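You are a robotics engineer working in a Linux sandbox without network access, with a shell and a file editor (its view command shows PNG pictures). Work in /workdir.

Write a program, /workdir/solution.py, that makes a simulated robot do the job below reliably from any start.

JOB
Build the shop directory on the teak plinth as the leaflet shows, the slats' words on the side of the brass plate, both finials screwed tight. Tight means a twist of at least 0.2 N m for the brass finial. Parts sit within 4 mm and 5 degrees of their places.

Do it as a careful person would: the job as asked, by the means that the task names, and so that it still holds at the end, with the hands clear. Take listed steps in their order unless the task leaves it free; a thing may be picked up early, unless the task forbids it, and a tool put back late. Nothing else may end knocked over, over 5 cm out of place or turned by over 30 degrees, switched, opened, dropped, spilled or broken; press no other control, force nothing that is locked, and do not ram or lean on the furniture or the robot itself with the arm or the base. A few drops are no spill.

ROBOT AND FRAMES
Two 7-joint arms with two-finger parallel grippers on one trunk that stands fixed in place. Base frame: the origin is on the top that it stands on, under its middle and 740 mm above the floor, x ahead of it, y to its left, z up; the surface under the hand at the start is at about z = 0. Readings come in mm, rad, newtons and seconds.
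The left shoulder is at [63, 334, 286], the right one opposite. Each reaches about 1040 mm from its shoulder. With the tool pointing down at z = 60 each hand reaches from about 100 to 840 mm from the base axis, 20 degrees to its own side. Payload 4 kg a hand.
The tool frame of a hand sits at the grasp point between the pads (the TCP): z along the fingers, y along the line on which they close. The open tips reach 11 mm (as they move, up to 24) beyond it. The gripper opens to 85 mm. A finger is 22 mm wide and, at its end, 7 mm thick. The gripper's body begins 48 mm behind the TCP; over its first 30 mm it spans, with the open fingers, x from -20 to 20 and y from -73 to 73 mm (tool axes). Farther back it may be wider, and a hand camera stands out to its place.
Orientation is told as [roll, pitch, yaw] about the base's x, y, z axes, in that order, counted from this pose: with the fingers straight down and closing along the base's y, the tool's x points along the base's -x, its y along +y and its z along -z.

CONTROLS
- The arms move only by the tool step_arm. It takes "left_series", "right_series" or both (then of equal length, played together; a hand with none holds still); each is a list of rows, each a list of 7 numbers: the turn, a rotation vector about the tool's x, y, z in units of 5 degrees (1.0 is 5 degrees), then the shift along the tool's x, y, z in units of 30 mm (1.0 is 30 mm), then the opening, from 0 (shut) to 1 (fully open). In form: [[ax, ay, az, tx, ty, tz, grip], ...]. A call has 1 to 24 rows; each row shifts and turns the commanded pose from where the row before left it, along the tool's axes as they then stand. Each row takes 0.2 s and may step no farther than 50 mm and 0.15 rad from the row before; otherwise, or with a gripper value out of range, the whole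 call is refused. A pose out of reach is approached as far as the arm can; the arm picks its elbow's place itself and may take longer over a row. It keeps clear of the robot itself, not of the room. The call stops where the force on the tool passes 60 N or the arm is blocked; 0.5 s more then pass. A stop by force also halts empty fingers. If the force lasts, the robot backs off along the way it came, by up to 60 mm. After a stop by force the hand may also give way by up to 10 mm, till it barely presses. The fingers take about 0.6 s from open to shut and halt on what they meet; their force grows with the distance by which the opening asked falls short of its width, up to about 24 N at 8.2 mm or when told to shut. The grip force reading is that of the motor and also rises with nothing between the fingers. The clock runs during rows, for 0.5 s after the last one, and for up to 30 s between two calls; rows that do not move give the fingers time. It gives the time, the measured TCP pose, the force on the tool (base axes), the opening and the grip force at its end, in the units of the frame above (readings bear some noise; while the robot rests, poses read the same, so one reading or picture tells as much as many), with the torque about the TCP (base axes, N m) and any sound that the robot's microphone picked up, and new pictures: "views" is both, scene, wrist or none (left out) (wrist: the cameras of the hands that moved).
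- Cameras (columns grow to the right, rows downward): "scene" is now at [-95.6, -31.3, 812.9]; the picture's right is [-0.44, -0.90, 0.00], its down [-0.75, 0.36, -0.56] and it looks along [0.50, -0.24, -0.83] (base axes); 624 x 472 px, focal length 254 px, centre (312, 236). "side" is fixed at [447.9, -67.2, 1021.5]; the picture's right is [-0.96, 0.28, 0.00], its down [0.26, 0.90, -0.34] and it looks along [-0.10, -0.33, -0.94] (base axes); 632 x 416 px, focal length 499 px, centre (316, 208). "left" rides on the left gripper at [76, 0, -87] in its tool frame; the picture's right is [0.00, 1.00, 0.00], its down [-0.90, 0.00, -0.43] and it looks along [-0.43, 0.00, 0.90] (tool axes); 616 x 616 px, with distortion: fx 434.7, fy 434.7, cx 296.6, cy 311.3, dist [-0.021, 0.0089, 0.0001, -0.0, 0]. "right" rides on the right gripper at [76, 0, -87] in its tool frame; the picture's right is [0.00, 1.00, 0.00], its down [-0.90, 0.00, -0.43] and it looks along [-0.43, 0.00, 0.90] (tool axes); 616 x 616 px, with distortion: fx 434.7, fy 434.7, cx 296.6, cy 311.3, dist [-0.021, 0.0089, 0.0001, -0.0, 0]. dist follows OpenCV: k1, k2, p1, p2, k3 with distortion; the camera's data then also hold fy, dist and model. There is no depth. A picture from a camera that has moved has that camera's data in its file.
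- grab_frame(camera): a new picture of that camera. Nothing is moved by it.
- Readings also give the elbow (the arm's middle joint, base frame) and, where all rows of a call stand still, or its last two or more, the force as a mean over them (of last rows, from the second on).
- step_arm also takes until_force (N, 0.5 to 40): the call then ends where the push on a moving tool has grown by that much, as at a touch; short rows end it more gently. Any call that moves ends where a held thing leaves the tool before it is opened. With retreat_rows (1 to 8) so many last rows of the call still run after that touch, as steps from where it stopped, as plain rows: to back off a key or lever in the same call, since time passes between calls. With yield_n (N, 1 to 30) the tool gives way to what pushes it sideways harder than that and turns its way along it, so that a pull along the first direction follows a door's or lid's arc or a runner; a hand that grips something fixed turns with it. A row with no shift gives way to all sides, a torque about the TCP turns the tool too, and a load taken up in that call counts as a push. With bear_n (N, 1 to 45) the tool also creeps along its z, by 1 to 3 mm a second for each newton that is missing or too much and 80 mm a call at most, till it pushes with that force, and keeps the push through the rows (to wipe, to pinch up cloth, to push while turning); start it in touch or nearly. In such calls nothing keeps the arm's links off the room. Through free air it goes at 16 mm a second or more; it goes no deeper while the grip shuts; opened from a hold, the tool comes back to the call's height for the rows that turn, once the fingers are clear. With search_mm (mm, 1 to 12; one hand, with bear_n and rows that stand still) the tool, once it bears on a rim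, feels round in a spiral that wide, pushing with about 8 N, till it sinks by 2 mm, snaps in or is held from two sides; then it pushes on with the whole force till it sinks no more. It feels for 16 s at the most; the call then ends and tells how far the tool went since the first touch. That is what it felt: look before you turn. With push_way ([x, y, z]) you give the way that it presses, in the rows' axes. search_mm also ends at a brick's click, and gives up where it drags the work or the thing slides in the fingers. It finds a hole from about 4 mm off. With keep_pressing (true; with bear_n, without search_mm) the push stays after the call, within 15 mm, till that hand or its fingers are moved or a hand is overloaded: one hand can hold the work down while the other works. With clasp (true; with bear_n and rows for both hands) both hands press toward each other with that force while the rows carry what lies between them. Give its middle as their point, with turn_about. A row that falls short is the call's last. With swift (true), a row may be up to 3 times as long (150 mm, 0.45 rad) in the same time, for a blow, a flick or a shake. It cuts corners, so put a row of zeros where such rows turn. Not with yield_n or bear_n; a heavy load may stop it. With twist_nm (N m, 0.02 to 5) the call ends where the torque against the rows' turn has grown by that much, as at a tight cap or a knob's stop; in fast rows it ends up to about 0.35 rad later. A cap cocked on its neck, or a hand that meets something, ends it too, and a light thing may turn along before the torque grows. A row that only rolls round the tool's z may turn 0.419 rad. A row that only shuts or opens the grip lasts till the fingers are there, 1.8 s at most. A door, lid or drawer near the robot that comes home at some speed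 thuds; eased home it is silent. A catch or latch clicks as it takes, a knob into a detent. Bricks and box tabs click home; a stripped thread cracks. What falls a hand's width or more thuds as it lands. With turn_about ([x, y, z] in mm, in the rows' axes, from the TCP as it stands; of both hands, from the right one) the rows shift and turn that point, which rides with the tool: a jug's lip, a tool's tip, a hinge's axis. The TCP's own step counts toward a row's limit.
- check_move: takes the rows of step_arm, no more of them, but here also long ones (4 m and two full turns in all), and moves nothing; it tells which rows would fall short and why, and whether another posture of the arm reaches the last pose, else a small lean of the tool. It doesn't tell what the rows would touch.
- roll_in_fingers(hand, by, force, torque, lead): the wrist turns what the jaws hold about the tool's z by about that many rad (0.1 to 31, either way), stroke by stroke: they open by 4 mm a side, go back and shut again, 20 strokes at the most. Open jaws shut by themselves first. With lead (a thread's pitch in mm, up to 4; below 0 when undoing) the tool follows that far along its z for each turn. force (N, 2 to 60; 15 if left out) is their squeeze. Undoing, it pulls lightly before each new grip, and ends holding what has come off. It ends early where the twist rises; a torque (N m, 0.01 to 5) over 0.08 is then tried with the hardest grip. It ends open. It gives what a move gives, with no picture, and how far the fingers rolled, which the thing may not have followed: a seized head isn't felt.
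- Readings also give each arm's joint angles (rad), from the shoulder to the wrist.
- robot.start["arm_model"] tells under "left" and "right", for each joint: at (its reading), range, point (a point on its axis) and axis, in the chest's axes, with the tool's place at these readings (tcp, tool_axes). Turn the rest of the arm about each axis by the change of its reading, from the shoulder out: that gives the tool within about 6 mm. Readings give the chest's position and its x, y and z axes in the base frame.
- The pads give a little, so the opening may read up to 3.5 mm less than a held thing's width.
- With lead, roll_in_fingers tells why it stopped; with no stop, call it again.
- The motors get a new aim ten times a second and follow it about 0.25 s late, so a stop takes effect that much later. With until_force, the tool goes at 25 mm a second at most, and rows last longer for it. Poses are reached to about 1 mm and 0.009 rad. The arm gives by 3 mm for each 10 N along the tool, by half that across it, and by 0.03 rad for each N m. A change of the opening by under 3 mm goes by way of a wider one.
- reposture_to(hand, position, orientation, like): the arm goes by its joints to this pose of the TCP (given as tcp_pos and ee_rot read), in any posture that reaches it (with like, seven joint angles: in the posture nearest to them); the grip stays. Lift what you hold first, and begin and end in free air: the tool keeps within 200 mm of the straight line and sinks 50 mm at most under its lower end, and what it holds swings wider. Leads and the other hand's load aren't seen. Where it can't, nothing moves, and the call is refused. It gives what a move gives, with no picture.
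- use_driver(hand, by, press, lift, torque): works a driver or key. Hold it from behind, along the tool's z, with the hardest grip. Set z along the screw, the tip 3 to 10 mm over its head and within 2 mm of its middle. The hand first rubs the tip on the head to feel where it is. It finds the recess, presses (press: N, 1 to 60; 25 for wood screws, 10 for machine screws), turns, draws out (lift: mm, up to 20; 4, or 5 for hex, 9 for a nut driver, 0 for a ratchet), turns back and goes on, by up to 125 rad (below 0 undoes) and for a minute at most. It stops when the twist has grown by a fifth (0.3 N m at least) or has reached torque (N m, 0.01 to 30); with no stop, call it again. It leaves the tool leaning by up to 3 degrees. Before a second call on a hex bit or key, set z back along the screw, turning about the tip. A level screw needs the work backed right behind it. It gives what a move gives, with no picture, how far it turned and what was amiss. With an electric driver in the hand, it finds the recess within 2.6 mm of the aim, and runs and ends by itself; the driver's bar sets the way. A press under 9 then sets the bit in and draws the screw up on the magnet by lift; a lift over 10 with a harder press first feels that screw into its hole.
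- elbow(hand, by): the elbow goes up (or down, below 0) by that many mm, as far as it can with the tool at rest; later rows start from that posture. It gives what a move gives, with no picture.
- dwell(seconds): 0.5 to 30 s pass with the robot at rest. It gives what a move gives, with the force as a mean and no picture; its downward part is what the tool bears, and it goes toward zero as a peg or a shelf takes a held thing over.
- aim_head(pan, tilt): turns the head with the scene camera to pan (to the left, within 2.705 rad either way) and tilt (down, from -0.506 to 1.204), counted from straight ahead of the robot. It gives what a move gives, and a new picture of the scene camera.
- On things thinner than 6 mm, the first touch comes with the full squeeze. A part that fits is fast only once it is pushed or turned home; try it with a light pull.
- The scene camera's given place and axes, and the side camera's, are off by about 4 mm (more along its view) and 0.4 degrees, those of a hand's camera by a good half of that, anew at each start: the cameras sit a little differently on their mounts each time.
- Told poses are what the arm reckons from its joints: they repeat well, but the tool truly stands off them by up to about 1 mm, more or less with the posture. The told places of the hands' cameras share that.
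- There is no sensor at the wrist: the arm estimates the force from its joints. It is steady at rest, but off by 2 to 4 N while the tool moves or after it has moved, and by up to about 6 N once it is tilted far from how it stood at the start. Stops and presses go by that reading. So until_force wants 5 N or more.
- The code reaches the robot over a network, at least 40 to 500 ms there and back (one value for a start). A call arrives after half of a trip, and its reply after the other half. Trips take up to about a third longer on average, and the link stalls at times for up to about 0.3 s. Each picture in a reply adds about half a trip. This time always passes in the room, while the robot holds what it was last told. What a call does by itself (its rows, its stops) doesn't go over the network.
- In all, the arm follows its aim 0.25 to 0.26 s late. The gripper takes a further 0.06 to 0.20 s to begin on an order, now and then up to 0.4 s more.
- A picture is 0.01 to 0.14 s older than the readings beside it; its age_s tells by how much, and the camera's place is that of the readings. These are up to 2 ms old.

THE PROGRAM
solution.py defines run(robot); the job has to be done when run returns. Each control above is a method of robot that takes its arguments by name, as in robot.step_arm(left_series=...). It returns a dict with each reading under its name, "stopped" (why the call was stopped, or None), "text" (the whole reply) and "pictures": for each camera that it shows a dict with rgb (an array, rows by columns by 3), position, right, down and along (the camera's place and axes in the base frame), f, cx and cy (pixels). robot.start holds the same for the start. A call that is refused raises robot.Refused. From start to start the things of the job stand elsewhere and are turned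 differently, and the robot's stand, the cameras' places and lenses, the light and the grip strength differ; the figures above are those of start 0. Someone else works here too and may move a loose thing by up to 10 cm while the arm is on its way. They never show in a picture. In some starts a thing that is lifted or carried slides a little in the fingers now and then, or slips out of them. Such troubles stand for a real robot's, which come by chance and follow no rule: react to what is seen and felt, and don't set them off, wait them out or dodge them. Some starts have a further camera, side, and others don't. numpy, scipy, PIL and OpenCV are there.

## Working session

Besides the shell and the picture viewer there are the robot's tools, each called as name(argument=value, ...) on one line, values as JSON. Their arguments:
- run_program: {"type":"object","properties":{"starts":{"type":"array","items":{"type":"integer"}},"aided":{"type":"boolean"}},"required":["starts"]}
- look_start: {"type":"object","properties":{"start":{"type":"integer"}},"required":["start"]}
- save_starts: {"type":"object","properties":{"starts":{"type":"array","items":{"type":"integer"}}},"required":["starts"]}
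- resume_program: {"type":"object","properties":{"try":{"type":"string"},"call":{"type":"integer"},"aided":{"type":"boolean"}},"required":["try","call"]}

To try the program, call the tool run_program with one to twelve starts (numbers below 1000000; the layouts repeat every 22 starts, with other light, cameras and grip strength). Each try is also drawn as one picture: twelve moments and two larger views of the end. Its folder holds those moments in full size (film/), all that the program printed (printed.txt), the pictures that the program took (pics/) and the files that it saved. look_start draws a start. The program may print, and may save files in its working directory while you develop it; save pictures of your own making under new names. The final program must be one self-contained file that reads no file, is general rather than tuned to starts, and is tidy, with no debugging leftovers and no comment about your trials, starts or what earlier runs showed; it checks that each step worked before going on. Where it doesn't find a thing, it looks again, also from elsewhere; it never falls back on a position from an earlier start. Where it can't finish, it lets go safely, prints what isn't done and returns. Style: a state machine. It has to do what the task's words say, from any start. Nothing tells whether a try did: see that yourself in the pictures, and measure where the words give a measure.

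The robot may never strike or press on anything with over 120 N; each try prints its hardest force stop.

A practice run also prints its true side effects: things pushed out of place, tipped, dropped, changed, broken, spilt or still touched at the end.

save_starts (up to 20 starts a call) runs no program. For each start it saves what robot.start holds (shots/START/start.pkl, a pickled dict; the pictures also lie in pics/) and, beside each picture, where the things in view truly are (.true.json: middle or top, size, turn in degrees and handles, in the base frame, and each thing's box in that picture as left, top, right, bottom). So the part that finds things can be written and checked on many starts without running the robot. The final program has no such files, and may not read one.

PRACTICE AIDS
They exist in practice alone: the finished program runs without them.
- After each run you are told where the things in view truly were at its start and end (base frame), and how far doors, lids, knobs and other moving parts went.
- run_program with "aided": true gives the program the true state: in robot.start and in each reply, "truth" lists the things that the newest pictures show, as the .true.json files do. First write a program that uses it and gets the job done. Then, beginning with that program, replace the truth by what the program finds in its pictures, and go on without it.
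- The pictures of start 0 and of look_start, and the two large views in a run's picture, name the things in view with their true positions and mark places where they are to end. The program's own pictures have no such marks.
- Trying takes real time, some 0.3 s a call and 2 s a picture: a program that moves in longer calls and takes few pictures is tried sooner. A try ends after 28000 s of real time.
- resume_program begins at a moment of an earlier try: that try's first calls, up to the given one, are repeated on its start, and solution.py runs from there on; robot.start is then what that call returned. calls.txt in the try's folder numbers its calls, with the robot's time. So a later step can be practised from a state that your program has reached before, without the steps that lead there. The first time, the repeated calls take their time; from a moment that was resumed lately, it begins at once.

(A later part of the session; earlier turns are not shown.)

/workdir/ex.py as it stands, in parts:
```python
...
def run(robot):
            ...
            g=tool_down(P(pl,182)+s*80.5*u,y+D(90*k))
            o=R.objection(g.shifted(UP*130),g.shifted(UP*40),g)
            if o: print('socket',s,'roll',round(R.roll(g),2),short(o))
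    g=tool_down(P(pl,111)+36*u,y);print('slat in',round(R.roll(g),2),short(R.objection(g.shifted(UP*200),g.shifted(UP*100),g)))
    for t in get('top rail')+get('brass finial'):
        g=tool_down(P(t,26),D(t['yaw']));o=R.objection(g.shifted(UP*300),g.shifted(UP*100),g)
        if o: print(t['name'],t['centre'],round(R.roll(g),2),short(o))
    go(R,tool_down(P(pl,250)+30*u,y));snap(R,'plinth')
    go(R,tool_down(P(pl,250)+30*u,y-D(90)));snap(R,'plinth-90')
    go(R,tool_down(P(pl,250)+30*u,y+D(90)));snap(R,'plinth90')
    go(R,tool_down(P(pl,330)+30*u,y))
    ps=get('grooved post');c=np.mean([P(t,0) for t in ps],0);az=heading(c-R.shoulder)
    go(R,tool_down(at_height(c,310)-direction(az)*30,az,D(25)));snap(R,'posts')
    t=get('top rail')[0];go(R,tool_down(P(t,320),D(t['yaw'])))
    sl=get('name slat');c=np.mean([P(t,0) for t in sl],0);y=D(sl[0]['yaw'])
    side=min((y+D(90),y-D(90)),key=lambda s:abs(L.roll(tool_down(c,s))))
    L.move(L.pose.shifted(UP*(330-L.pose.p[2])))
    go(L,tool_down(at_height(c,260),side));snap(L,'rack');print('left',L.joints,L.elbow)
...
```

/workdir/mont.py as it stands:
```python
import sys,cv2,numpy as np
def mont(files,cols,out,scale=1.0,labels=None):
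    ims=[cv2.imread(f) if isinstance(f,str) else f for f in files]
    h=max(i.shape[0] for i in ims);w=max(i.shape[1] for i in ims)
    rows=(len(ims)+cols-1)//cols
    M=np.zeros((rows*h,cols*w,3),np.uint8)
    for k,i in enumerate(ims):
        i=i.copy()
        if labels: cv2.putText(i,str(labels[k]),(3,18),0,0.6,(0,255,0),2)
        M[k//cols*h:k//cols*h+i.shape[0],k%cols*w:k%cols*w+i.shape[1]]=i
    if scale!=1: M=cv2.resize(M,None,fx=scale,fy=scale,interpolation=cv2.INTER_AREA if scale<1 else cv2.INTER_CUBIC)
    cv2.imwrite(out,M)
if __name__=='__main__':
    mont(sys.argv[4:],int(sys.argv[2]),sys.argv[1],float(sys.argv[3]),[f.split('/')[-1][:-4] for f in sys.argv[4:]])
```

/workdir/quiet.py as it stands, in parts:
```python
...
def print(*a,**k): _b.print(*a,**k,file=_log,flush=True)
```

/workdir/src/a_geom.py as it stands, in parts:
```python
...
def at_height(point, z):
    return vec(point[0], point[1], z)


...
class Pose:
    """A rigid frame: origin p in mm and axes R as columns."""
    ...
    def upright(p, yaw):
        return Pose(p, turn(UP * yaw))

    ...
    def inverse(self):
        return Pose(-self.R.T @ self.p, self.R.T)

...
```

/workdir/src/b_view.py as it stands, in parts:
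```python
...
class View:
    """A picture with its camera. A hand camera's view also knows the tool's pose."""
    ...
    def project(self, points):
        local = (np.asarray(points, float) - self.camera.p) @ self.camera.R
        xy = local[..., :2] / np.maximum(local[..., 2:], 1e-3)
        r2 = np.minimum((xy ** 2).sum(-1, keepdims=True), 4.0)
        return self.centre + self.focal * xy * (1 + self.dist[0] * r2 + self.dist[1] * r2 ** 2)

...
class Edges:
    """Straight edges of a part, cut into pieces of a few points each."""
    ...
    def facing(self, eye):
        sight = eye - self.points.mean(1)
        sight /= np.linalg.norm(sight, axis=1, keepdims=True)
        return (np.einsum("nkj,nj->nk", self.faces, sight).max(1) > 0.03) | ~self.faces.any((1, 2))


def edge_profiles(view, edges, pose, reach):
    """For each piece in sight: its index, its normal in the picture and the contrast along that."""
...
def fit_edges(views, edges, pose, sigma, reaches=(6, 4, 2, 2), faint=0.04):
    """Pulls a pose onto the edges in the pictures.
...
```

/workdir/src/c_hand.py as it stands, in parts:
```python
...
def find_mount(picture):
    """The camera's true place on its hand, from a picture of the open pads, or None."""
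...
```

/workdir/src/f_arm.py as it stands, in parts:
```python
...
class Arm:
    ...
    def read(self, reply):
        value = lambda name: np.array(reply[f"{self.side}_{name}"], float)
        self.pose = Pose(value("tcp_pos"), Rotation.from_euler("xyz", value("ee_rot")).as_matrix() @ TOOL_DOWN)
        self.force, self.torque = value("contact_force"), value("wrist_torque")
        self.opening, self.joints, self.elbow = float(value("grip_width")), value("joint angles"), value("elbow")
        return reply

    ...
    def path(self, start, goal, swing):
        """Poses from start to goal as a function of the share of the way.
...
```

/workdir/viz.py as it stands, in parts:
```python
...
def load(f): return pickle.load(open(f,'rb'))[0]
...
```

View /workdir/tmp/a.png

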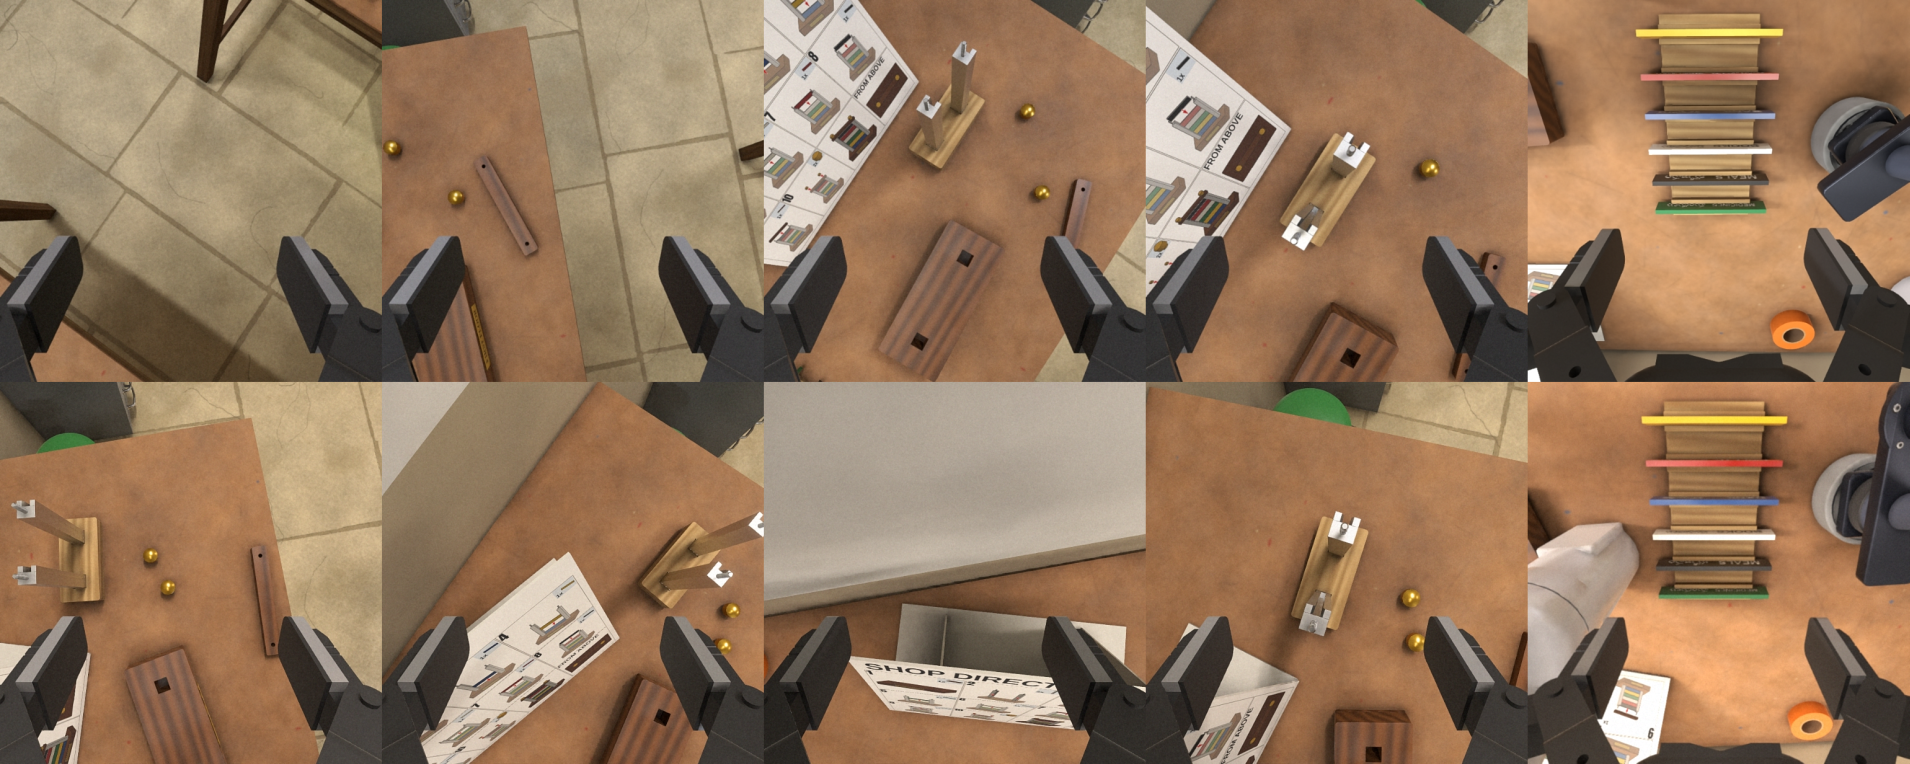

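run_program(starts=[1,2,3,5,7,9,11,12,17,19], aided=true)

```text
start 1: the program ran to its end; ended at 44 s after 52 calls; force stops 0; side effects: none; picture: runs/008_start1/film.png
truly, at the start (base frame, mm): teak plinth middle [134.0, -537.0, 20.0], turned -80.0 degrees; top rail middle [3.0, -676.0, 7.0], turned -86.0 degrees; grooved post middle [232.0, -792.0, 112.0], turned -63.0 degrees; grooved post middle [268.0, -864.0, 112.0], turned -63.0 degrees; name slat middle [36.0, -180.0, 21.0], turned -104.0 degrees; name slat middle [-46.0, -160.0, 21.0], turned -104.0 degrees; name slat middle [158.0, -210.0, 21.0], turned -104.0 degrees; name slat middle [77.0, -190.0, 21.0], turned -104.0 degrees; name slat middle [-5.0, -170.0, 21.0], turned -104.0 degrees; name slat middle [117.0, -200.0, 21.0], turned -104.0 degrees; brass finial middle [115.0, -727.0, 12.0], turned -124.0 degrees; brass finial middle [93.0, -818.0, 12.0], turned -101.0 degrees; directory leaflet middle [378.0, -506.0, 133.0], turned -84.0 degrees; reflective tape roll middle [510.0, -20.0, 13.0], turned -90.0 degrees
truly, at the end (base frame, mm): teak plinth middle [134.0, -537.0, 20.0], turned -80.0 degrees; top rail middle [3.0, -676.0, 7.0], turned -86.0 degrees; grooved post middle [232.0, -792.0, 112.0], turned -63.0 degrees; grooved post middle [268.0, -864.0, 112.0], turned -63.0 degrees; name slat middle [36.0, -180.0, 21.0], turned -104.0 degrees; name slat middle [-46.0, -160.0, 21.0], turned -104.0 degrees; name slat middle [158.0, -210.0, 21.0], turned -104.0 degrees; name slat middle [77.0, -190.0, 21.0], turned -104.0 degrees; name slat middle [-5.0, -170.0, 21.0], turned -104.0 degrees; name slat middle [117.0, -200.0, 21.0], turned -104.0 degrees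; brass finial middle [115.0, -727.0, 12.0], turned -124.0 degrees; brass finial middle [93.0, -818.0, 12.0], turned -101.0 degrees; slat holder middle [56.0, -185.0, 9.0], turned -104.0 degrees; post holder middle [250.0, -828.0, 16.0], turned -63.0 degrees; fixings packet middle [35.0, 170.0, 8.0], turned -82.0 degrees; touch-up tin middle [145.0, 170.0, 8.0], turned -90.0 degrees

start 2: the program ran to its end; ended at 40 s after 51 calls; force stops 0; side effects: none; picture: runs/008_start2/film.png
truly, at the start (base frame, mm): teak plinth middle [321.0, -377.0, 20.0], turned -26.0 degrees; top rail middle [458.0, -694.0, 7.0], turned -28.0 degrees; grooved post middle [643.0, -520.0, 112.0], turned -45.0 degrees; grooved post middle [700.0, -577.0, 112.0], turned -45.0 degrees; name slat middle [135.0, -92.0, 21.0], turned -50.0 degrees; name slat middle [71.0, -146.0, 21.0], turned -50.0 degrees; name slat middle [232.0, -10.0, 21.0], turned -50.0 degrees; name slat middle [167.0, -65.0, 21.0], turned -50.0 degrees; name slat middle [103.0, -119.0, 21.0], turned -50.0 degrees; name slat middle [200.0, -37.0, 21.0], turned -50.0 degrees; brass finial middle [503.0, -531.0, 12.0], turned -78.0 degrees; brass finial middle [541.0, -463.0, 12.0], turned -19.0 degrees; directory leaflet middle [595.0, -248.0, 133.0], turned -44.0 degrees; post holder middle [672.0, -549.0, 16.0], turned -45.0 degrees; slat holder middle [151.0, -78.0, 9.0], turned -50.0 degrees
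truly, at the end (base frame, mm): teak plinth middle [321.0, -377.0, 20.0], turned -26.0 degrees; top rail middle [458.0, -694.0, 7.0], turned -28.0 degrees; grooved post middle [643.0, -520.0, 112.0], turned -45.0 degrees; grooved post middle [700.0, -577.0, 112.0], turned -45.0 degrees; name slat middle [135.0, -92.0, 21.0], turned -50.0 degrees; name slat middle [71.0, -146.0, 21.0], turned -50.0 degrees; name slat middle [232.0, -10.0, 21.0], turned -50.0 degrees; name slat middle [167.0, -65.0, 21.0], turned -50.0 degrees; name slat middle [103.0, -119.0, 21.0], turned -50.0 degrees; name slat middle [200.0, -37.0, 21.0], turned -50.0 degrees; brass finial middle [503.0, -531.0, 12.0], turned -78.0 degrees; brass finial middle [541.0, -463.0, 12.0], turned -19.0 degrees; slat holder middle [151.0, -78.0, 9.0], turned -50.0 degrees; post holder middle [672.0, -549.0, 16.0], turned -45.0 degrees; reflective tape roll middle [269.0, 241.0, 13.0], turned -45.0 degrees; touch-up tin middle [-124.0, 117.0, 8.0], turned -45.0 degrees

start 3: the program ran to its end; ended at 50 s after 51 calls; force stops 0; side effects: none; picture: runs/008_start3/film.png
truly, at the start (base frame, mm): teak plinth middle [315.0, -387.0, 20.0], turned -43.0 degrees; top rail middle [382.0, -616.0, 7.0], turned -41.0 degrees; grooved post middle [542.0, -515.0, 112.0], turned -26.0 degrees; grooved post middle [614.0, -550.0, 112.0], turned -26.0 degrees; name slat middle [65.0, -139.0, 21.0], turned -39.0 degrees; name slat middle [12.0, -204.0, 21.0], turned -39.0 degrees; name slat middle [145.0, -42.0, 21.0], turned -39.0 degrees; name slat middle [92.0, -107.0, 21.0], turned -39.0 degrees; name slat middle [39.0, -172.0, 21.0], turned -39.0 degrees; name slat middle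 [119.0, -74.0, 21.0], turned -39.0 degrees; brass finial middle [451.0, -549.0, 12.0], turned -59.0 degrees; brass finial middle [503.0, -606.0, 12.0], turned -67.0 degrees; post holder middle [578.0, -532.0, 16.0], turned -26.0 degrees; directory leaflet middle [595.0, -202.0, 133.0], turned -49.0 degrees
truly, at the end (base frame, mm): teak plinth middle [315.0, -387.0, 20.0], turned -43.0 degrees; top rail middle [382.0, -616.0, 7.0], turned -41.0 degrees; grooved post middle [542.0, -515.0, 112.0], turned -26.0 degrees; grooved post middle [614.0, -550.0, 112.0], turned -26.0 degrees; name slat middle [65.0, -139.0, 21.0], turned -39.0 degrees; name slat middle [12.0, -204.0, 21.0], turned -39.0 degrees; name slat middle [145.0, -42.0, 21.0], turned -39.0 degrees; name slat middle [92.0, -107.0, 21.0], turned -39.0 degrees; name slat middle [39.0, -172.0, 21.0], turned -39.0 degrees; name slat middle [119.0, -74.0, 21.0], turned -39.0 degrees; brass finial middle [451.0, -549.0, 12.0], turned -59.0 degrees; brass finial middle [503.0, -606.0, 12.0], turned -67.0 degrees; slat holder middle [79.0, -123.0, 9.0], turned -39.0 degrees; post holder middle [578.0, -532.0, 16.0], turned -26.0 degrees; touch-up tin middle [-159.0, 152.0, 8.0], turned -45.0 degrees; fixings packet middle [-237.0, 74.0, 8.0], turned -37.0 degrees

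start 5: the program ran to its end; ended at 50 s after 51 calls; force stops 0; side effects: none; picture: runs/008_start5/film.png
truly, at the start (base frame, mm): teak plinth middle [381.0, -387.0, 20.0], turned -60.0 degrees; top rail middle [415.0, -685.0, 7.0], turned -61.0 degrees; grooved post middle [658.0, -468.0, 112.0], turned -44.0 degrees; grooved post middle [716.0, -523.0, 112.0], turned -44.0 degrees; name slat middle [86.0, -116.0, 21.0], turned -39.0 degrees; name slat middle [33.0, -182.0, 21.0], turned -39.0 degrees; name slat middle [165.0, -18.0, 21.0], turned -39.0 degrees; name slat middle [113.0, -84.0, 21.0], turned -39.0 degrees; name slat middle [60.0, -149.0, 21.0], turned -39.0 degrees; name slat middle [139.0, -51.0, 21.0], turned -39.0 degrees; brass finial middle [537.0, -533.0, 12.0], turned -42.0 degrees; brass finial middle [504.0, -587.0, 12.0], turned -24.0 degrees; directory leaflet middle [530.0, -165.0, 133.0], turned -47.0 degrees; post holder middle [687.0, -495.0, 16.0], turned -44.0 degrees
truly, at the end (base frame, mm): teak plinth middle [381.0, -387.0, 20.0], turned -60.0 degrees; top rail middle [415.0, -685.0, 7.0], turned -61.0 degrees; grooved post middle [658.0, -468.0, 112.0], turned -44.0 degrees; grooved post middle [716.0, -523.0, 112.0], turned -44.0 degrees; name slat middle [86.0, -116.0, 21.0], turned -39.0 degrees; name slat middle [33.0, -182.0, 21.0], turned -39.0 degrees; name slat middle [165.0, -18.0, 21.0], turned -39.0 degrees; name slat middle [113.0, -84.0, 21.0], turned -39.0 degrees; name slat middle [60.0, -149.0, 21.0], turned -39.0 degrees; name slat middle [139.0, -51.0, 21.0], turned -39.0 degrees; brass finial middle [537.0, -533.0, 12.0], turned -42.0 degrees; brass finial middle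 [504.0, -587.0, 12.0], turned -24.0 degrees; slat holder middle [99.0, -100.0, 9.0], turned -39.0 degrees; touch-up tin middle [-124.0, 117.0, 8.0], turned -45.0 degrees; fixings packet middle [-202.0, 39.0, 8.0], turned -37.0 degrees; post holder middle [687.0, -495.0, 16.0], turned -44.0 degrees

start 7: the program ran to its end; ended at 52 s after 51 calls; force stops 0; side effects: none; picture: runs/008_start7/film.png
truly, at the start (base frame, mm): teak plinth middle [387.0, -417.0, 20.0], turned -40.0 degrees; top rail middle [467.0, -657.0, 7.0], turned -42.0 degrees; grooved post middle [631.0, -566.0, 112.0], turned -47.0 degrees; grooved post middle [685.0, -624.0, 112.0], turned -47.0 degrees; name slat middle [82.0, -122.0, 21.0], turned -43.0 degrees; name slat middle [24.0, -184.0, 21.0], turned -43.0 degrees; name slat middle [168.0, -30.0, 21.0], turned -43.0 degrees; name slat middle [111.0, -92.0, 21.0], turned -43.0 degrees; name slat middle [53.0, -153.0, 21.0], turned -43.0 degrees; name slat middle [139.0, -61.0, 21.0], turned -43.0 degrees; brass finial middle [349.0, -561.0, 12.0], turned -42.0 degrees; brass finial middle [587.0, -508.0, 12.0], turned -41.0 degrees; directory leaflet middle [597.0, -234.0, 133.0], turned -49.0 degrees; post holder middle [658.0, -595.0, 16.0], turned -47.0 degrees
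truly, at the end (base frame, mm): teak plinth middle [387.0, -417.0, 20.0], turned -40.0 degrees; top rail middle [467.0, -657.0, 7.0], turned -42.0 degrees; grooved post middle [631.0, -566.0, 112.0], turned -47.0 degrees; grooved post middle [685.0, -624.0, 112.0], turned -47.0 degrees; name slat middle [82.0, -122.0, 21.0], turned -43.0 degrees; name slat middle [24.0, -184.0, 21.0], turned -43.0 degrees; name slat middle [168.0, -30.0, 21.0], turned -43.0 degrees; name slat middle [111.0, -92.0, 21.0], turned -43.0 degrees; name slat middle [53.0, -153.0, 21.0], turned -43.0 degrees; name slat middle [139.0, -61.0, 21.0], turned -43.0 degrees; brass finial middle [349.0, -561.0, 12.0], turned -42.0 degrees; brass finial middle [587.0, -508.0, 12.0], turned -41.0 degrees; slat holder middle [96.0, -107.0, 9.0], turned -43.0 degrees; post holder middle [658.0, -595.0, 16.0], turned -47.0 degrees; touch-up tin middle [-124.0, 117.0, 8.0], turned -45.0 degrees; fixings packet middle [-202.0, 39.0, 8.0], turned -37.0 degrees

start 9: the program ran to its end; ended at 45 s after 50 calls; force stops 0; side effects: none; picture: runs/008_start9/film.png
truly, at the start (base frame, mm): teak plinth middle [315.0, -363.0, 20.0], turned -16.0 degrees; top rail middle [509.0, -632.0, 7.0], turned -32.0 degrees; grooved post middle [604.0, -456.0, 112.0], turned -73.0 degrees; grooved post middle [628.0, -532.0, 112.0], turned -73.0 degrees; name slat middle [163.0, -67.0, 21.0], turned -39.0 degrees; name slat middle [110.0, -132.0, 21.0], turned -39.0 degrees; name slat middle [243.0, 30.0, 21.0], turned -39.0 degrees; name slat middle [190.0, -35.0, 21.0], turned -39.0 degrees; name slat middle [137.0, -100.0, 21.0], turned -39.0 degrees; name slat middle [217.0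, -2.0, 21.0], turned -39.0 degrees; brass finial middle [363.0, -567.0, 12.0], turned -39.0 degrees; brass finial middle [600.0, -616.0, 12.0], turned -38.0 degrees; directory leaflet middle [498.0, -162.0, 133.0], turned -40.0 degrees; post holder middle [616.0, -494.0, 16.0], turned -73.0 degrees
truly, at the end (base frame, mm): teak plinth middle [315.0, -363.0, 20.0], turned -16.0 degrees; top rail middle [509.0, -632.0, 7.0], turned -32.0 degrees; grooved post middle [604.0, -456.0, 112.0], turned -73.0 degrees; grooved post middle [628.0, -532.0, 112.0], turned -73.0 degrees; name slat middle [163.0, -67.0, 21.0], turned -39.0 degrees; name slat middle [110.0, -132.0, 21.0], turned -39.0 degrees; name slat middle [243.0, 30.0, 21.0], turned -39.0 degrees; name slat middle [190.0, -35.0, 21.0], turned -39.0 degrees; name slat middle [137.0, -100.0, 21.0], turned -39.0 degrees; name slat middle [217.0, -2.0, 21.0], turned -39.0 degrees; brass finial middle [363.0, -567.0, 12.0], turned -39.0 degrees; brass finial middle [600.0, -616.0, 12.0], turned -38.0 degrees; slat holder middle [177.0, -51.0, 9.0], turned -39.0 degrees; post holder middle [616.0, -494.0, 16.0], turned -73.0 degrees; directory leaflet middle [498.0, -162.0, 133.0], turned -40.0 degrees; reflective tape roll middle [269.0, 240.0, 13.0], turned -45.0 degrees

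start 11: the program ran to its end; ended at 43 s after 51 calls; force stops 0; side effects: none; picture: runs/008_start11/film.png
truly, at the start (base frame, mm): teak plinth middle [371.0, -333.0, 20.0], turned -56.0 degrees; top rail middle [306.0, -565.0, 7.0], turned -35.0 degrees; grooved post middle [616.0, -479.0, 112.0], turned -39.0 degrees; grooved post middle [678.0, -529.0, 112.0], turned -39.0 degrees; name slat middle [189.0, -176.0, 21.0], turned -52.0 degrees; name slat middle [123.0, -228.0, 21.0], turned -52.0 degrees; name slat middle [289.0, -99.0, 21.0], turned -52.0 degrees; name slat middle [223.0, -150.0, 21.0], turned -52.0 degrees; name slat middle [156.0, -202.0, 21.0], turned -52.0 degrees; name slat middle [256.0, -125.0, 21.0], turned -52.0 degrees; brass finial middle [515.0, -541.0, 12.0], turned -47.0 degrees; brass finial middle [543.0, -588.0, 12.0], turned -74.0 degrees; directory leaflet middle [554.0, -148.0, 133.0], turned -47.0 degrees; post holder middle [647.0, -504.0, 16.0], turned -39.0 degrees
truly, at the end (base frame, mm): teak plinth middle [371.0, -333.0, 20.0], turned -56.0 degrees; top rail middle [306.0, -565.0, 7.0], turned -35.0 degrees; grooved post middle [616.0, -479.0, 112.0], turned -39.0 degrees; grooved post middle [678.0, -529.0, 112.0], turned -39.0 degrees; name slat middle [189.0, -176.0, 21.0], turned -52.0 degrees; name slat middle [123.0, -228.0, 21.0], turned -52.0 degrees; name slat middle [289.0, -99.0, 21.0], turned -52.0 degrees; name slat middle [223.0, -150.0, 21.0], turned -52.0 degrees; name slat middle [156.0, -202.0, 21.0], turned -52.0 degrees; name slat middle [256.0, -125.0, 21.0], turned -52.0 degrees; brass finial middle [515.0, -541.0, 12.0], turned -47.0 degrees; brass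 finial middle [543.0, -588.0, 12.0], turned -74.0 degrees; slat holder middle [206.0, -163.0, 9.0], turned -52.0 degrees; directory leaflet middle [554.0, -148.0, 133.0], turned -47.0 degrees

start 12: the program ran to its end; ended at 65 s after 50 calls; force stops 0; side effects: none; picture: runs/008_start12/film.png
truly, at the start (base frame, mm): teak plinth middle [323.0, -392.0, 20.0], turned -72.0 degrees; top rail middle [505.0, -678.0, 7.0], turned -51.0 degrees; grooved post middle [672.0, -452.0, 112.0], turned -65.0 degrees; grooved post middle [706.0, -525.0, 112.0], turned -65.0 degrees; name slat middle [107.0, -110.0, 21.0], turned -39.0 degrees; name slat middle [53.0, -175.0, 21.0], turned -39.0 degrees; name slat middle [187.0, -13.0, 21.0], turned -39.0 degrees; name slat middle [133.0, -78.0, 21.0], turned -39.0 degrees; name slat middle [80.0, -143.0, 21.0], turned -39.0 degrees; name slat middle [160.0, -45.0, 21.0], turned -39.0 degrees; brass finial middle [489.0, -464.0, 12.0], turned -30.0 degrees; brass finial middle [545.0, -498.0, 12.0], turned -15.0 degrees; directory leaflet middle [517.0, -160.0, 133.0], turned -48.0 degrees
truly, at the end (base frame, mm): teak plinth middle [323.0, -392.0, 20.0], turned -72.0 degrees; top rail middle [505.0, -678.0, 7.0], turned -51.0 degrees; grooved post middle [672.0, -452.0, 112.0], turned -65.0 degrees; grooved post middle [706.0, -525.0, 112.0], turned -65.0 degrees; name slat middle [107.0, -110.0, 21.0], turned -39.0 degrees; name slat middle [53.0, -175.0, 21.0], turned -39.0 degrees; name slat middle [187.0, -13.0, 21.0], turned -39.0 degrees; name slat middle [133.0, -78.0, 21.0], turned -39.0 degrees; name slat middle [80.0, -143.0, 21.0], turned -39.0 degrees; name slat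 middle [160.0, -45.0, 21.0], turned -39.0 degrees; brass finial middle [489.0, -464.0, 12.0], turned -30.0 degrees; brass finial middle [545.0, -498.0, 12.0], turned -15.0 degrees; slat holder middle [120.0, -94.0, 9.0], turned -39.0 degrees; post holder middle [689.0, -489.0, 16.0], turned -65.0 degrees; touch-up tin middle [-124.0, 117.0, 8.0], turned -45.0 degrees; fixings packet middle [-202.0, 39.0, 8.0], turned -37.0 degrees

start 17: the program ran to its end; ended at 39 s after 51 calls; force stops 0; side effects: none; picture: runs/008_start17/film.png
truly, at the start (base frame, mm): teak plinth middle [389.0, -372.0, 20.0], turned -13.0 degrees; top rail middle [347.0, -623.0, 7.0], turned -50.0 degrees; grooved post middle [627.0, -448.0, 112.0], turned -75.0 degrees; grooved post middle [649.0, -525.0, 112.0], turned -75.0 degrees; name slat middle [150.0, -98.0, 21.0], turned -31.0 degrees; name slat middle [107.0, -170.0, 21.0], turned -31.0 degrees; name slat middle [214.0, 10.0, 21.0], turned -31.0 degrees; name slat middle [171.0, -62.0, 21.0], turned -31.0 degrees; name slat middle [128.0, -134.0, 21.0], turned -31.0 degrees; name slat middle [193.0, -26.0, 21.0], turned -31.0 degrees; brass finial middle [523.0, -528.0, 12.0], turned -11.0 degrees; brass finial middle [614.0, -641.0, 12.0], turned -71.0 degrees; directory leaflet middle [611.0, -179.0, 133.0], turned -46.0 degrees; post holder middle [638.0, -487.0, 16.0], turned -75.0 degrees
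truly, at the end (base frame, mm): teak plinth middle [389.0, -372.0, 20.0], turned -13.0 degrees; top rail middle [347.0, -623.0, 7.0], turned -50.0 degrees; grooved post middle [627.0, -448.0, 112.0], turned -75.0 degrees; grooved post middle [649.0, -525.0, 112.0], turned -75.0 degrees; name slat middle [150.0, -98.0, 21.0], turned -31.0 degrees; name slat middle [107.0, -170.0, 21.0], turned -31.0 degrees; name slat middle [214.0, 10.0, 21.0], turned -31.0 degrees; name slat middle [171.0, -62.0, 21.0], turned -31.0 degrees; name slat middle [128.0, -134.0, 21.0], turned -31.0 degrees; name slat middle [193.0, -26.0, 21.0], turned -31.0 degrees; brass finial middle [523.0, -528.0, 12.0], turned -11.0 degrees; brass finial middle [614.0, -641.0, 12.0], turned -71.0 degrees; slat holder middle [160.0, -80.0, 9.0], turned -31.0 degrees; reflective tape roll middle [269.0, 241.0, 13.0], turned -45.0 degrees; post holder middle [638.0, -487.0, 16.0], turned -75.0 degrees

start 19: the program ran to its end; ended at 55 s after 50 calls; force stops 0; side effects: none; picture: runs/008_start19/film.png
truly, at the start (base frame, mm): teak plinth middle [165.0, -546.0, 20.0], turned -78.0 degrees; top rail middle [-10.0, -757.0, 7.0], turned -86.0 degrees; grooved post middle [223.0, -850.0, 112.0], turned -118.0 degrees; grooved post middle [185.0, -921.0, 112.0], turned -118.0 degrees; name slat middle [26.0, -151.0, 21.0], turned -102.0 degrees; name slat middle [-56.0, -134.0, 21.0], turned -102.0 degrees; name slat middle [149.0, -177.0, 21.0], turned -102.0 degrees; name slat middle [67.0, -160.0, 21.0], turned -102.0 degrees; name slat middle [-15.0, -143.0, 21.0], turned -102.0 degrees; name slat middle [108.0, -168.0, 21.0], turned -102.0 degrees; brass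 finial middle [131.0, -739.0, 12.0], turned -81.0 degrees; brass finial middle [69.0, -876.0, 12.0], turned -85.0 degrees; directory leaflet middle [432.0, -449.0, 133.0], turned -96.0 degrees; reflective tape roll middle [510.0, -20.0, 13.0], turned -90.0 degrees
truly, at the end (base frame, mm): teak plinth middle [165.0, -546.0, 20.0], turned -78.0 degrees; top rail middle [-10.0, -757.0, 7.0], turned -86.0 degrees; grooved post middle [223.0, -850.0, 112.0], turned -118.0 degrees; grooved post middle [185.0, -921.0, 112.0], turned -118.0 degrees; name slat middle [26.0, -151.0, 21.0], turned -102.0 degrees; name slat middle [-56.0, -134.0, 21.0], turned -102.0 degrees; name slat middle [149.0, -177.0, 21.0], turned -102.0 degrees; name slat middle [67.0, -160.0, 21.0], turned -102.0 degrees; name slat middle [-15.0, -143.0, 21.0], turned -102.0 degrees; name slat middle [108.0, -168.0, 21.0], turned -102.0 degrees; brass finial middle [131.0, -739.0, 12.0], turned -81.0 degrees; brass finial middle [69.0, -876.0, 12.0], turned -85.0 degrees; slat holder middle [47.0, -155.0, 9.0], turned -102.0 degrees; post holder middle [204.0, -885.0, 16.0], turned -118.0 degrees; fixings packet middle [35.0, 170.0, 8.0], turned -82.0 degrees; touch-up tin middle [145.0, 170.0, 8.0], turned -90.0 degrees
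```

```bash
cd /workdir
for d in runs/008_start*; do echo "== $d"; grep -v "ok$" $d/log.txt | grep -v "ok', '[-0-9.]* ok" | grep -v '^q' | cut -c1-150; done
```

```text
== runs/008_start1
socket -1 roll 2.86 row 6 (row 6: the arm would meet the robot's body; short by 19.0 mm and 0.0 rad; no clear posture reaches the last pose from here;
left [ 1.806  0.539  0.396  1.316 -0.208  1.33  -1.166] [ 15.  115.9 645.9]
slat [77.0, -190.0] ['-0.3 row 5, 6 (row 5: the arm would meet the other arm; short by 99.0 mm and 0.0 rad; no clear ', '2.9 ok']
slat [117.0, -200.0] ['-0.3 row 5, 6 (row 5: the arm would meet the other arm; short by 103.0 mm and 0.0 rad; no clear', '2.8 ok']
== runs/008_start11
left [ 1.318  0.524  0.058  1.307 -0.026  1.312  1.218] [118. 127. 650.]
slat [123.0, -228.0] ['0.6 row 4, 5, 6 (row 4: the arm would meet the other arm; short by 11.0 mm and 0.157 rad; no c', '-2.6 row 4, 5, 6 (row 4: the 
== runs/008_start12
left [ 1.52   0.328  0.124  1.62  -0.038  1.197  0.86 ] [ 71.9 194.1 684. ]
== runs/008_start17
left [ 1.353  0.312  0.03   1.639 -0.007  1.19   0.791] [ 93.  205.1 686.1]
== runs/008_start19
left [ 2.028  0.506  0.696  1.442 -0.328  1.309 -1.096] [-25.  141.1 651.9]
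== runs/008_start2
left [ 1.068  0.333 -0.384  1.639  0.136  1.194  0.958] [129.9 213.9 684. ]
== runs/008_start3
left [ 1.553  0.386  0.038  1.529 -0.019  1.232  0.742] [ 68.  172.  675.9]
slat [12.0, -204.0] ['1.0 row 5, 6 (row 5: the arm would meet the other arm; short by 82.0 mm and 0.0 rad; no clear ', '-2.2 ok']
== runs/008_start5
left [ 1.538  0.333  0.082  1.607 -0.026  1.203  0.799] [ 70.  191.9 682.8]
== runs/008_start7
left [ 1.51   0.347  0.037  1.585 -0.017  1.208  0.855] [ 74.  187.2 681. ]
== runs/008_start9
left [ 1.29   0.258  0.028  1.716 -0.01   1.166  0.995] [ 95.1 227.9 692.8]
```

```bash
cd /workdir; cat > dev.py <<'E'
import glob,pickle,re
for f in sorted(glob.glob('src/[a-e]*.py')): exec(open(f).read())
from mont import mont
D=math.radians
def datasets():
    import os
    for f in sorted(glob.glob('runs/00[78]_*/data.pkl'),key=lambda f:int(re.findall(r'start(\d+)',f)[0])):
        d=pickle.load(open(f,'rb'));d['n']=int(re.findall(r'start(\d+)',f)[0])
        c=f[:-4]+'_mount.pk'
        if not os.path.exists(c):
            m={'right':find_mount(d['plinth'][0]),'left':find_mount(d['rack'][0])}
            pickle.dump({k:(v.p,v.R) for k,v in m.items()},open(c,'wb'))
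        d['mount']={k:Pose(*v) for k,v in pickle.load(open(c,'rb')).items()}
        d['view']=lambda k,d=d:View(d[k][0],d['mount']['left' if k=='rack' else 'right'],d[k][1])
        d['get']=lambda n,d=d:[t for t in d['truth'] if t['name']==n]
        yield d
def draw(view,items,scale=1):
    im=np.ascontiguousarray(view.rgb[...,::-1]).astype(np.uint8)
    if scale!=1: im=cv2.resize(im,None,fx=scale,fy=scale,interpolation=cv2.INTER_CUBIC)
    for E,P in items:
        for uv in view.project(P@E.points[E.facing(P.inverse()@view.camera.p)][:,::2].reshape(-1,3)):
            x,y=np.round((uv+.5)*scale-.5).astype(int)
            if 0<=x<im.shape[1] and 0<=y<im.shape[0]: im[y,x]=(0,255,0)
    return im
E
cat > t1.py <<'E'
exec(open('dev.py').read())
def rectangle(cx,cy,a,b,z=0,cut=0):
    return [((cx-a+cut,cy+s*b,z),(cx+a-cut,cy+s*b,z)) for s in(-1,1)]+[((cx+s*a,cy-b+cut,z),(cx+s*a,cy+b-cut,z)) for s in(-1,1)]
def sock(c,h): return Edges(rectangle(c,0,h,h,0,2),5)
PL=Edges(rectangle(0,0,125,55,0,6)+rectangle(80.6,0,11.35,11.35,0,2)+rectangle(-80.6,0,11.35,11.35,0,2),5)
np.set_printoptions(suppress=True,linewidth=200)
acc=[];gaps=[]
for d in datasets():
    t=d['get']('teak plinth')[0];P0=Pose.upright(at_height(t['centre'],39),D(t['yaw']))
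    row=[];vs=[d['view'](k) for k in('plinth','plinth-90','plinth90')]
    for v in vs:
        P,sh=fit_edges([v],PL,P0,[5,5,0,0,0,.03]);e=P0.inverse()@P;row.append([e.p[0],e.p[1],math.degrees(e.yaw),sh])
    P,sh=fit_edges(vs,PL,P0,[5,5,3,0,0,.03]);row=np.array(row)
    i,n,o,c=edge_profiles(vs[0],PL,P,3)
    s=[fit_edges(vs,sock(c,11.35),P,[1,1,0,0,0,0],(2,2))[0] for c in(80.6,-80.6)]
    print(d['n'],row.round(2).ravel(),'z',P.p[2].round(2),'spacing',(161.2+(P.inverse()@s[0].p)[0]-(P.inverse()@s[1].p)[0]).round(2))
    acc.append(row-row[1:].mean(0))
print(np.mean(acc,0).round(2),np.std(acc,0).round(2))
E
time python3 t1.py
```

```text
0 [ 0.04  0.7  -0.19  0.86  0.41  1.54 -0.3   0.85  0.55  0.49 -0.31  0.84] z 38.88 spacing 158.01
1 [ 1.02  0.71 -0.26  0.81  1.46  0.08 -0.3   0.82  0.21  0.36 -0.38  0.86] z 37.67 spacing 159.12
2 [-0.32  1.21  0.28  0.88  0.54  1.17  0.28  0.84  0.36  0.28  0.25  0.86] z 39.44 spacing 157.74
3 [-0.2   0.17 -0.56  0.82  0.61  0.69 -0.58  0.89  0.3  -0.42 -0.61  0.89] z 39.53 spacing 157.72
5 [-0.85  0.55 -0.2   0.9  -0.02  0.89 -0.14  0.88 -0.53 -0.21 -0.18  0.83] z 39.07 spacing 157.87
7 [0.36 0.27 0.39 0.84 0.56 1.09 0.31 0.8  0.74 0.2  0.3  0.83] z 38.73 spacing 158.1
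9 [-0.91  0.34 -0.09  0.88 -0.2   0.84 -0.13  0.86 -0.69 -0.29 -0.1   0.88] z 39.29 spacing 157.81
11 [ 0.58  3.05 -0.97  0.71  0.8   1.92 -0.86  0.87 -0.44  2.4  -0.88  0.72] z 37.96 spacing 158.48
12 [-0.58  0.44 -0.37  0.87 -0.13  0.95 -0.39  0.85 -0.29 -0.45 -0.37  0.85] z 39.07 spacing 158.17
14 [-0.36  0.35 -0.36  0.86 -0.15 -0.43  0.23  0.7  -0.06 -0.44 -0.34  0.86] z 39.28 spacing 158.02
17 [-0.46  1.21 -0.22  0.88  0.98  1.58 -0.13  0.85 -0.09 -0.08 -0.09  0.79] z 39.55 spacing 157.89
19 [-0.9   0.88 -0.24  0.88 -0.18  1.36 -0.42  0.82 -0.58  0.31 -0.29  0.85] z 39.07 spacing 157.84
[[-0.39  0.25 -0.01  0.01]
 [ 0.22  0.4   0.02 -0.  ]
 [-0.22 -0.4  -0.02  0.  ]] [[0.36 0.38 0.12 0.05]
 [0.25 0.32 0.08 0.04]
 [0.25 0.32 0.08 0.04]]
real	0m15.947s
user	0m15.755s
sys	0m0.226s
```

```bash
cd /workdir && ls && wc -l src/*.py
```

```text
base.py
calib_fit.py
dev.py
ex.py
ex_lib.py
explore1.py
leafchk.py
mont.py
pics
quiet.py
runs
shots
solution.py
src
start0
summ.py
t1.py
tmp
viz.py
   96 src/a_geom.py
  160 src/b_view.py
   52 src/c_hand.py
  106 src/f_arm.py
  414 total
```

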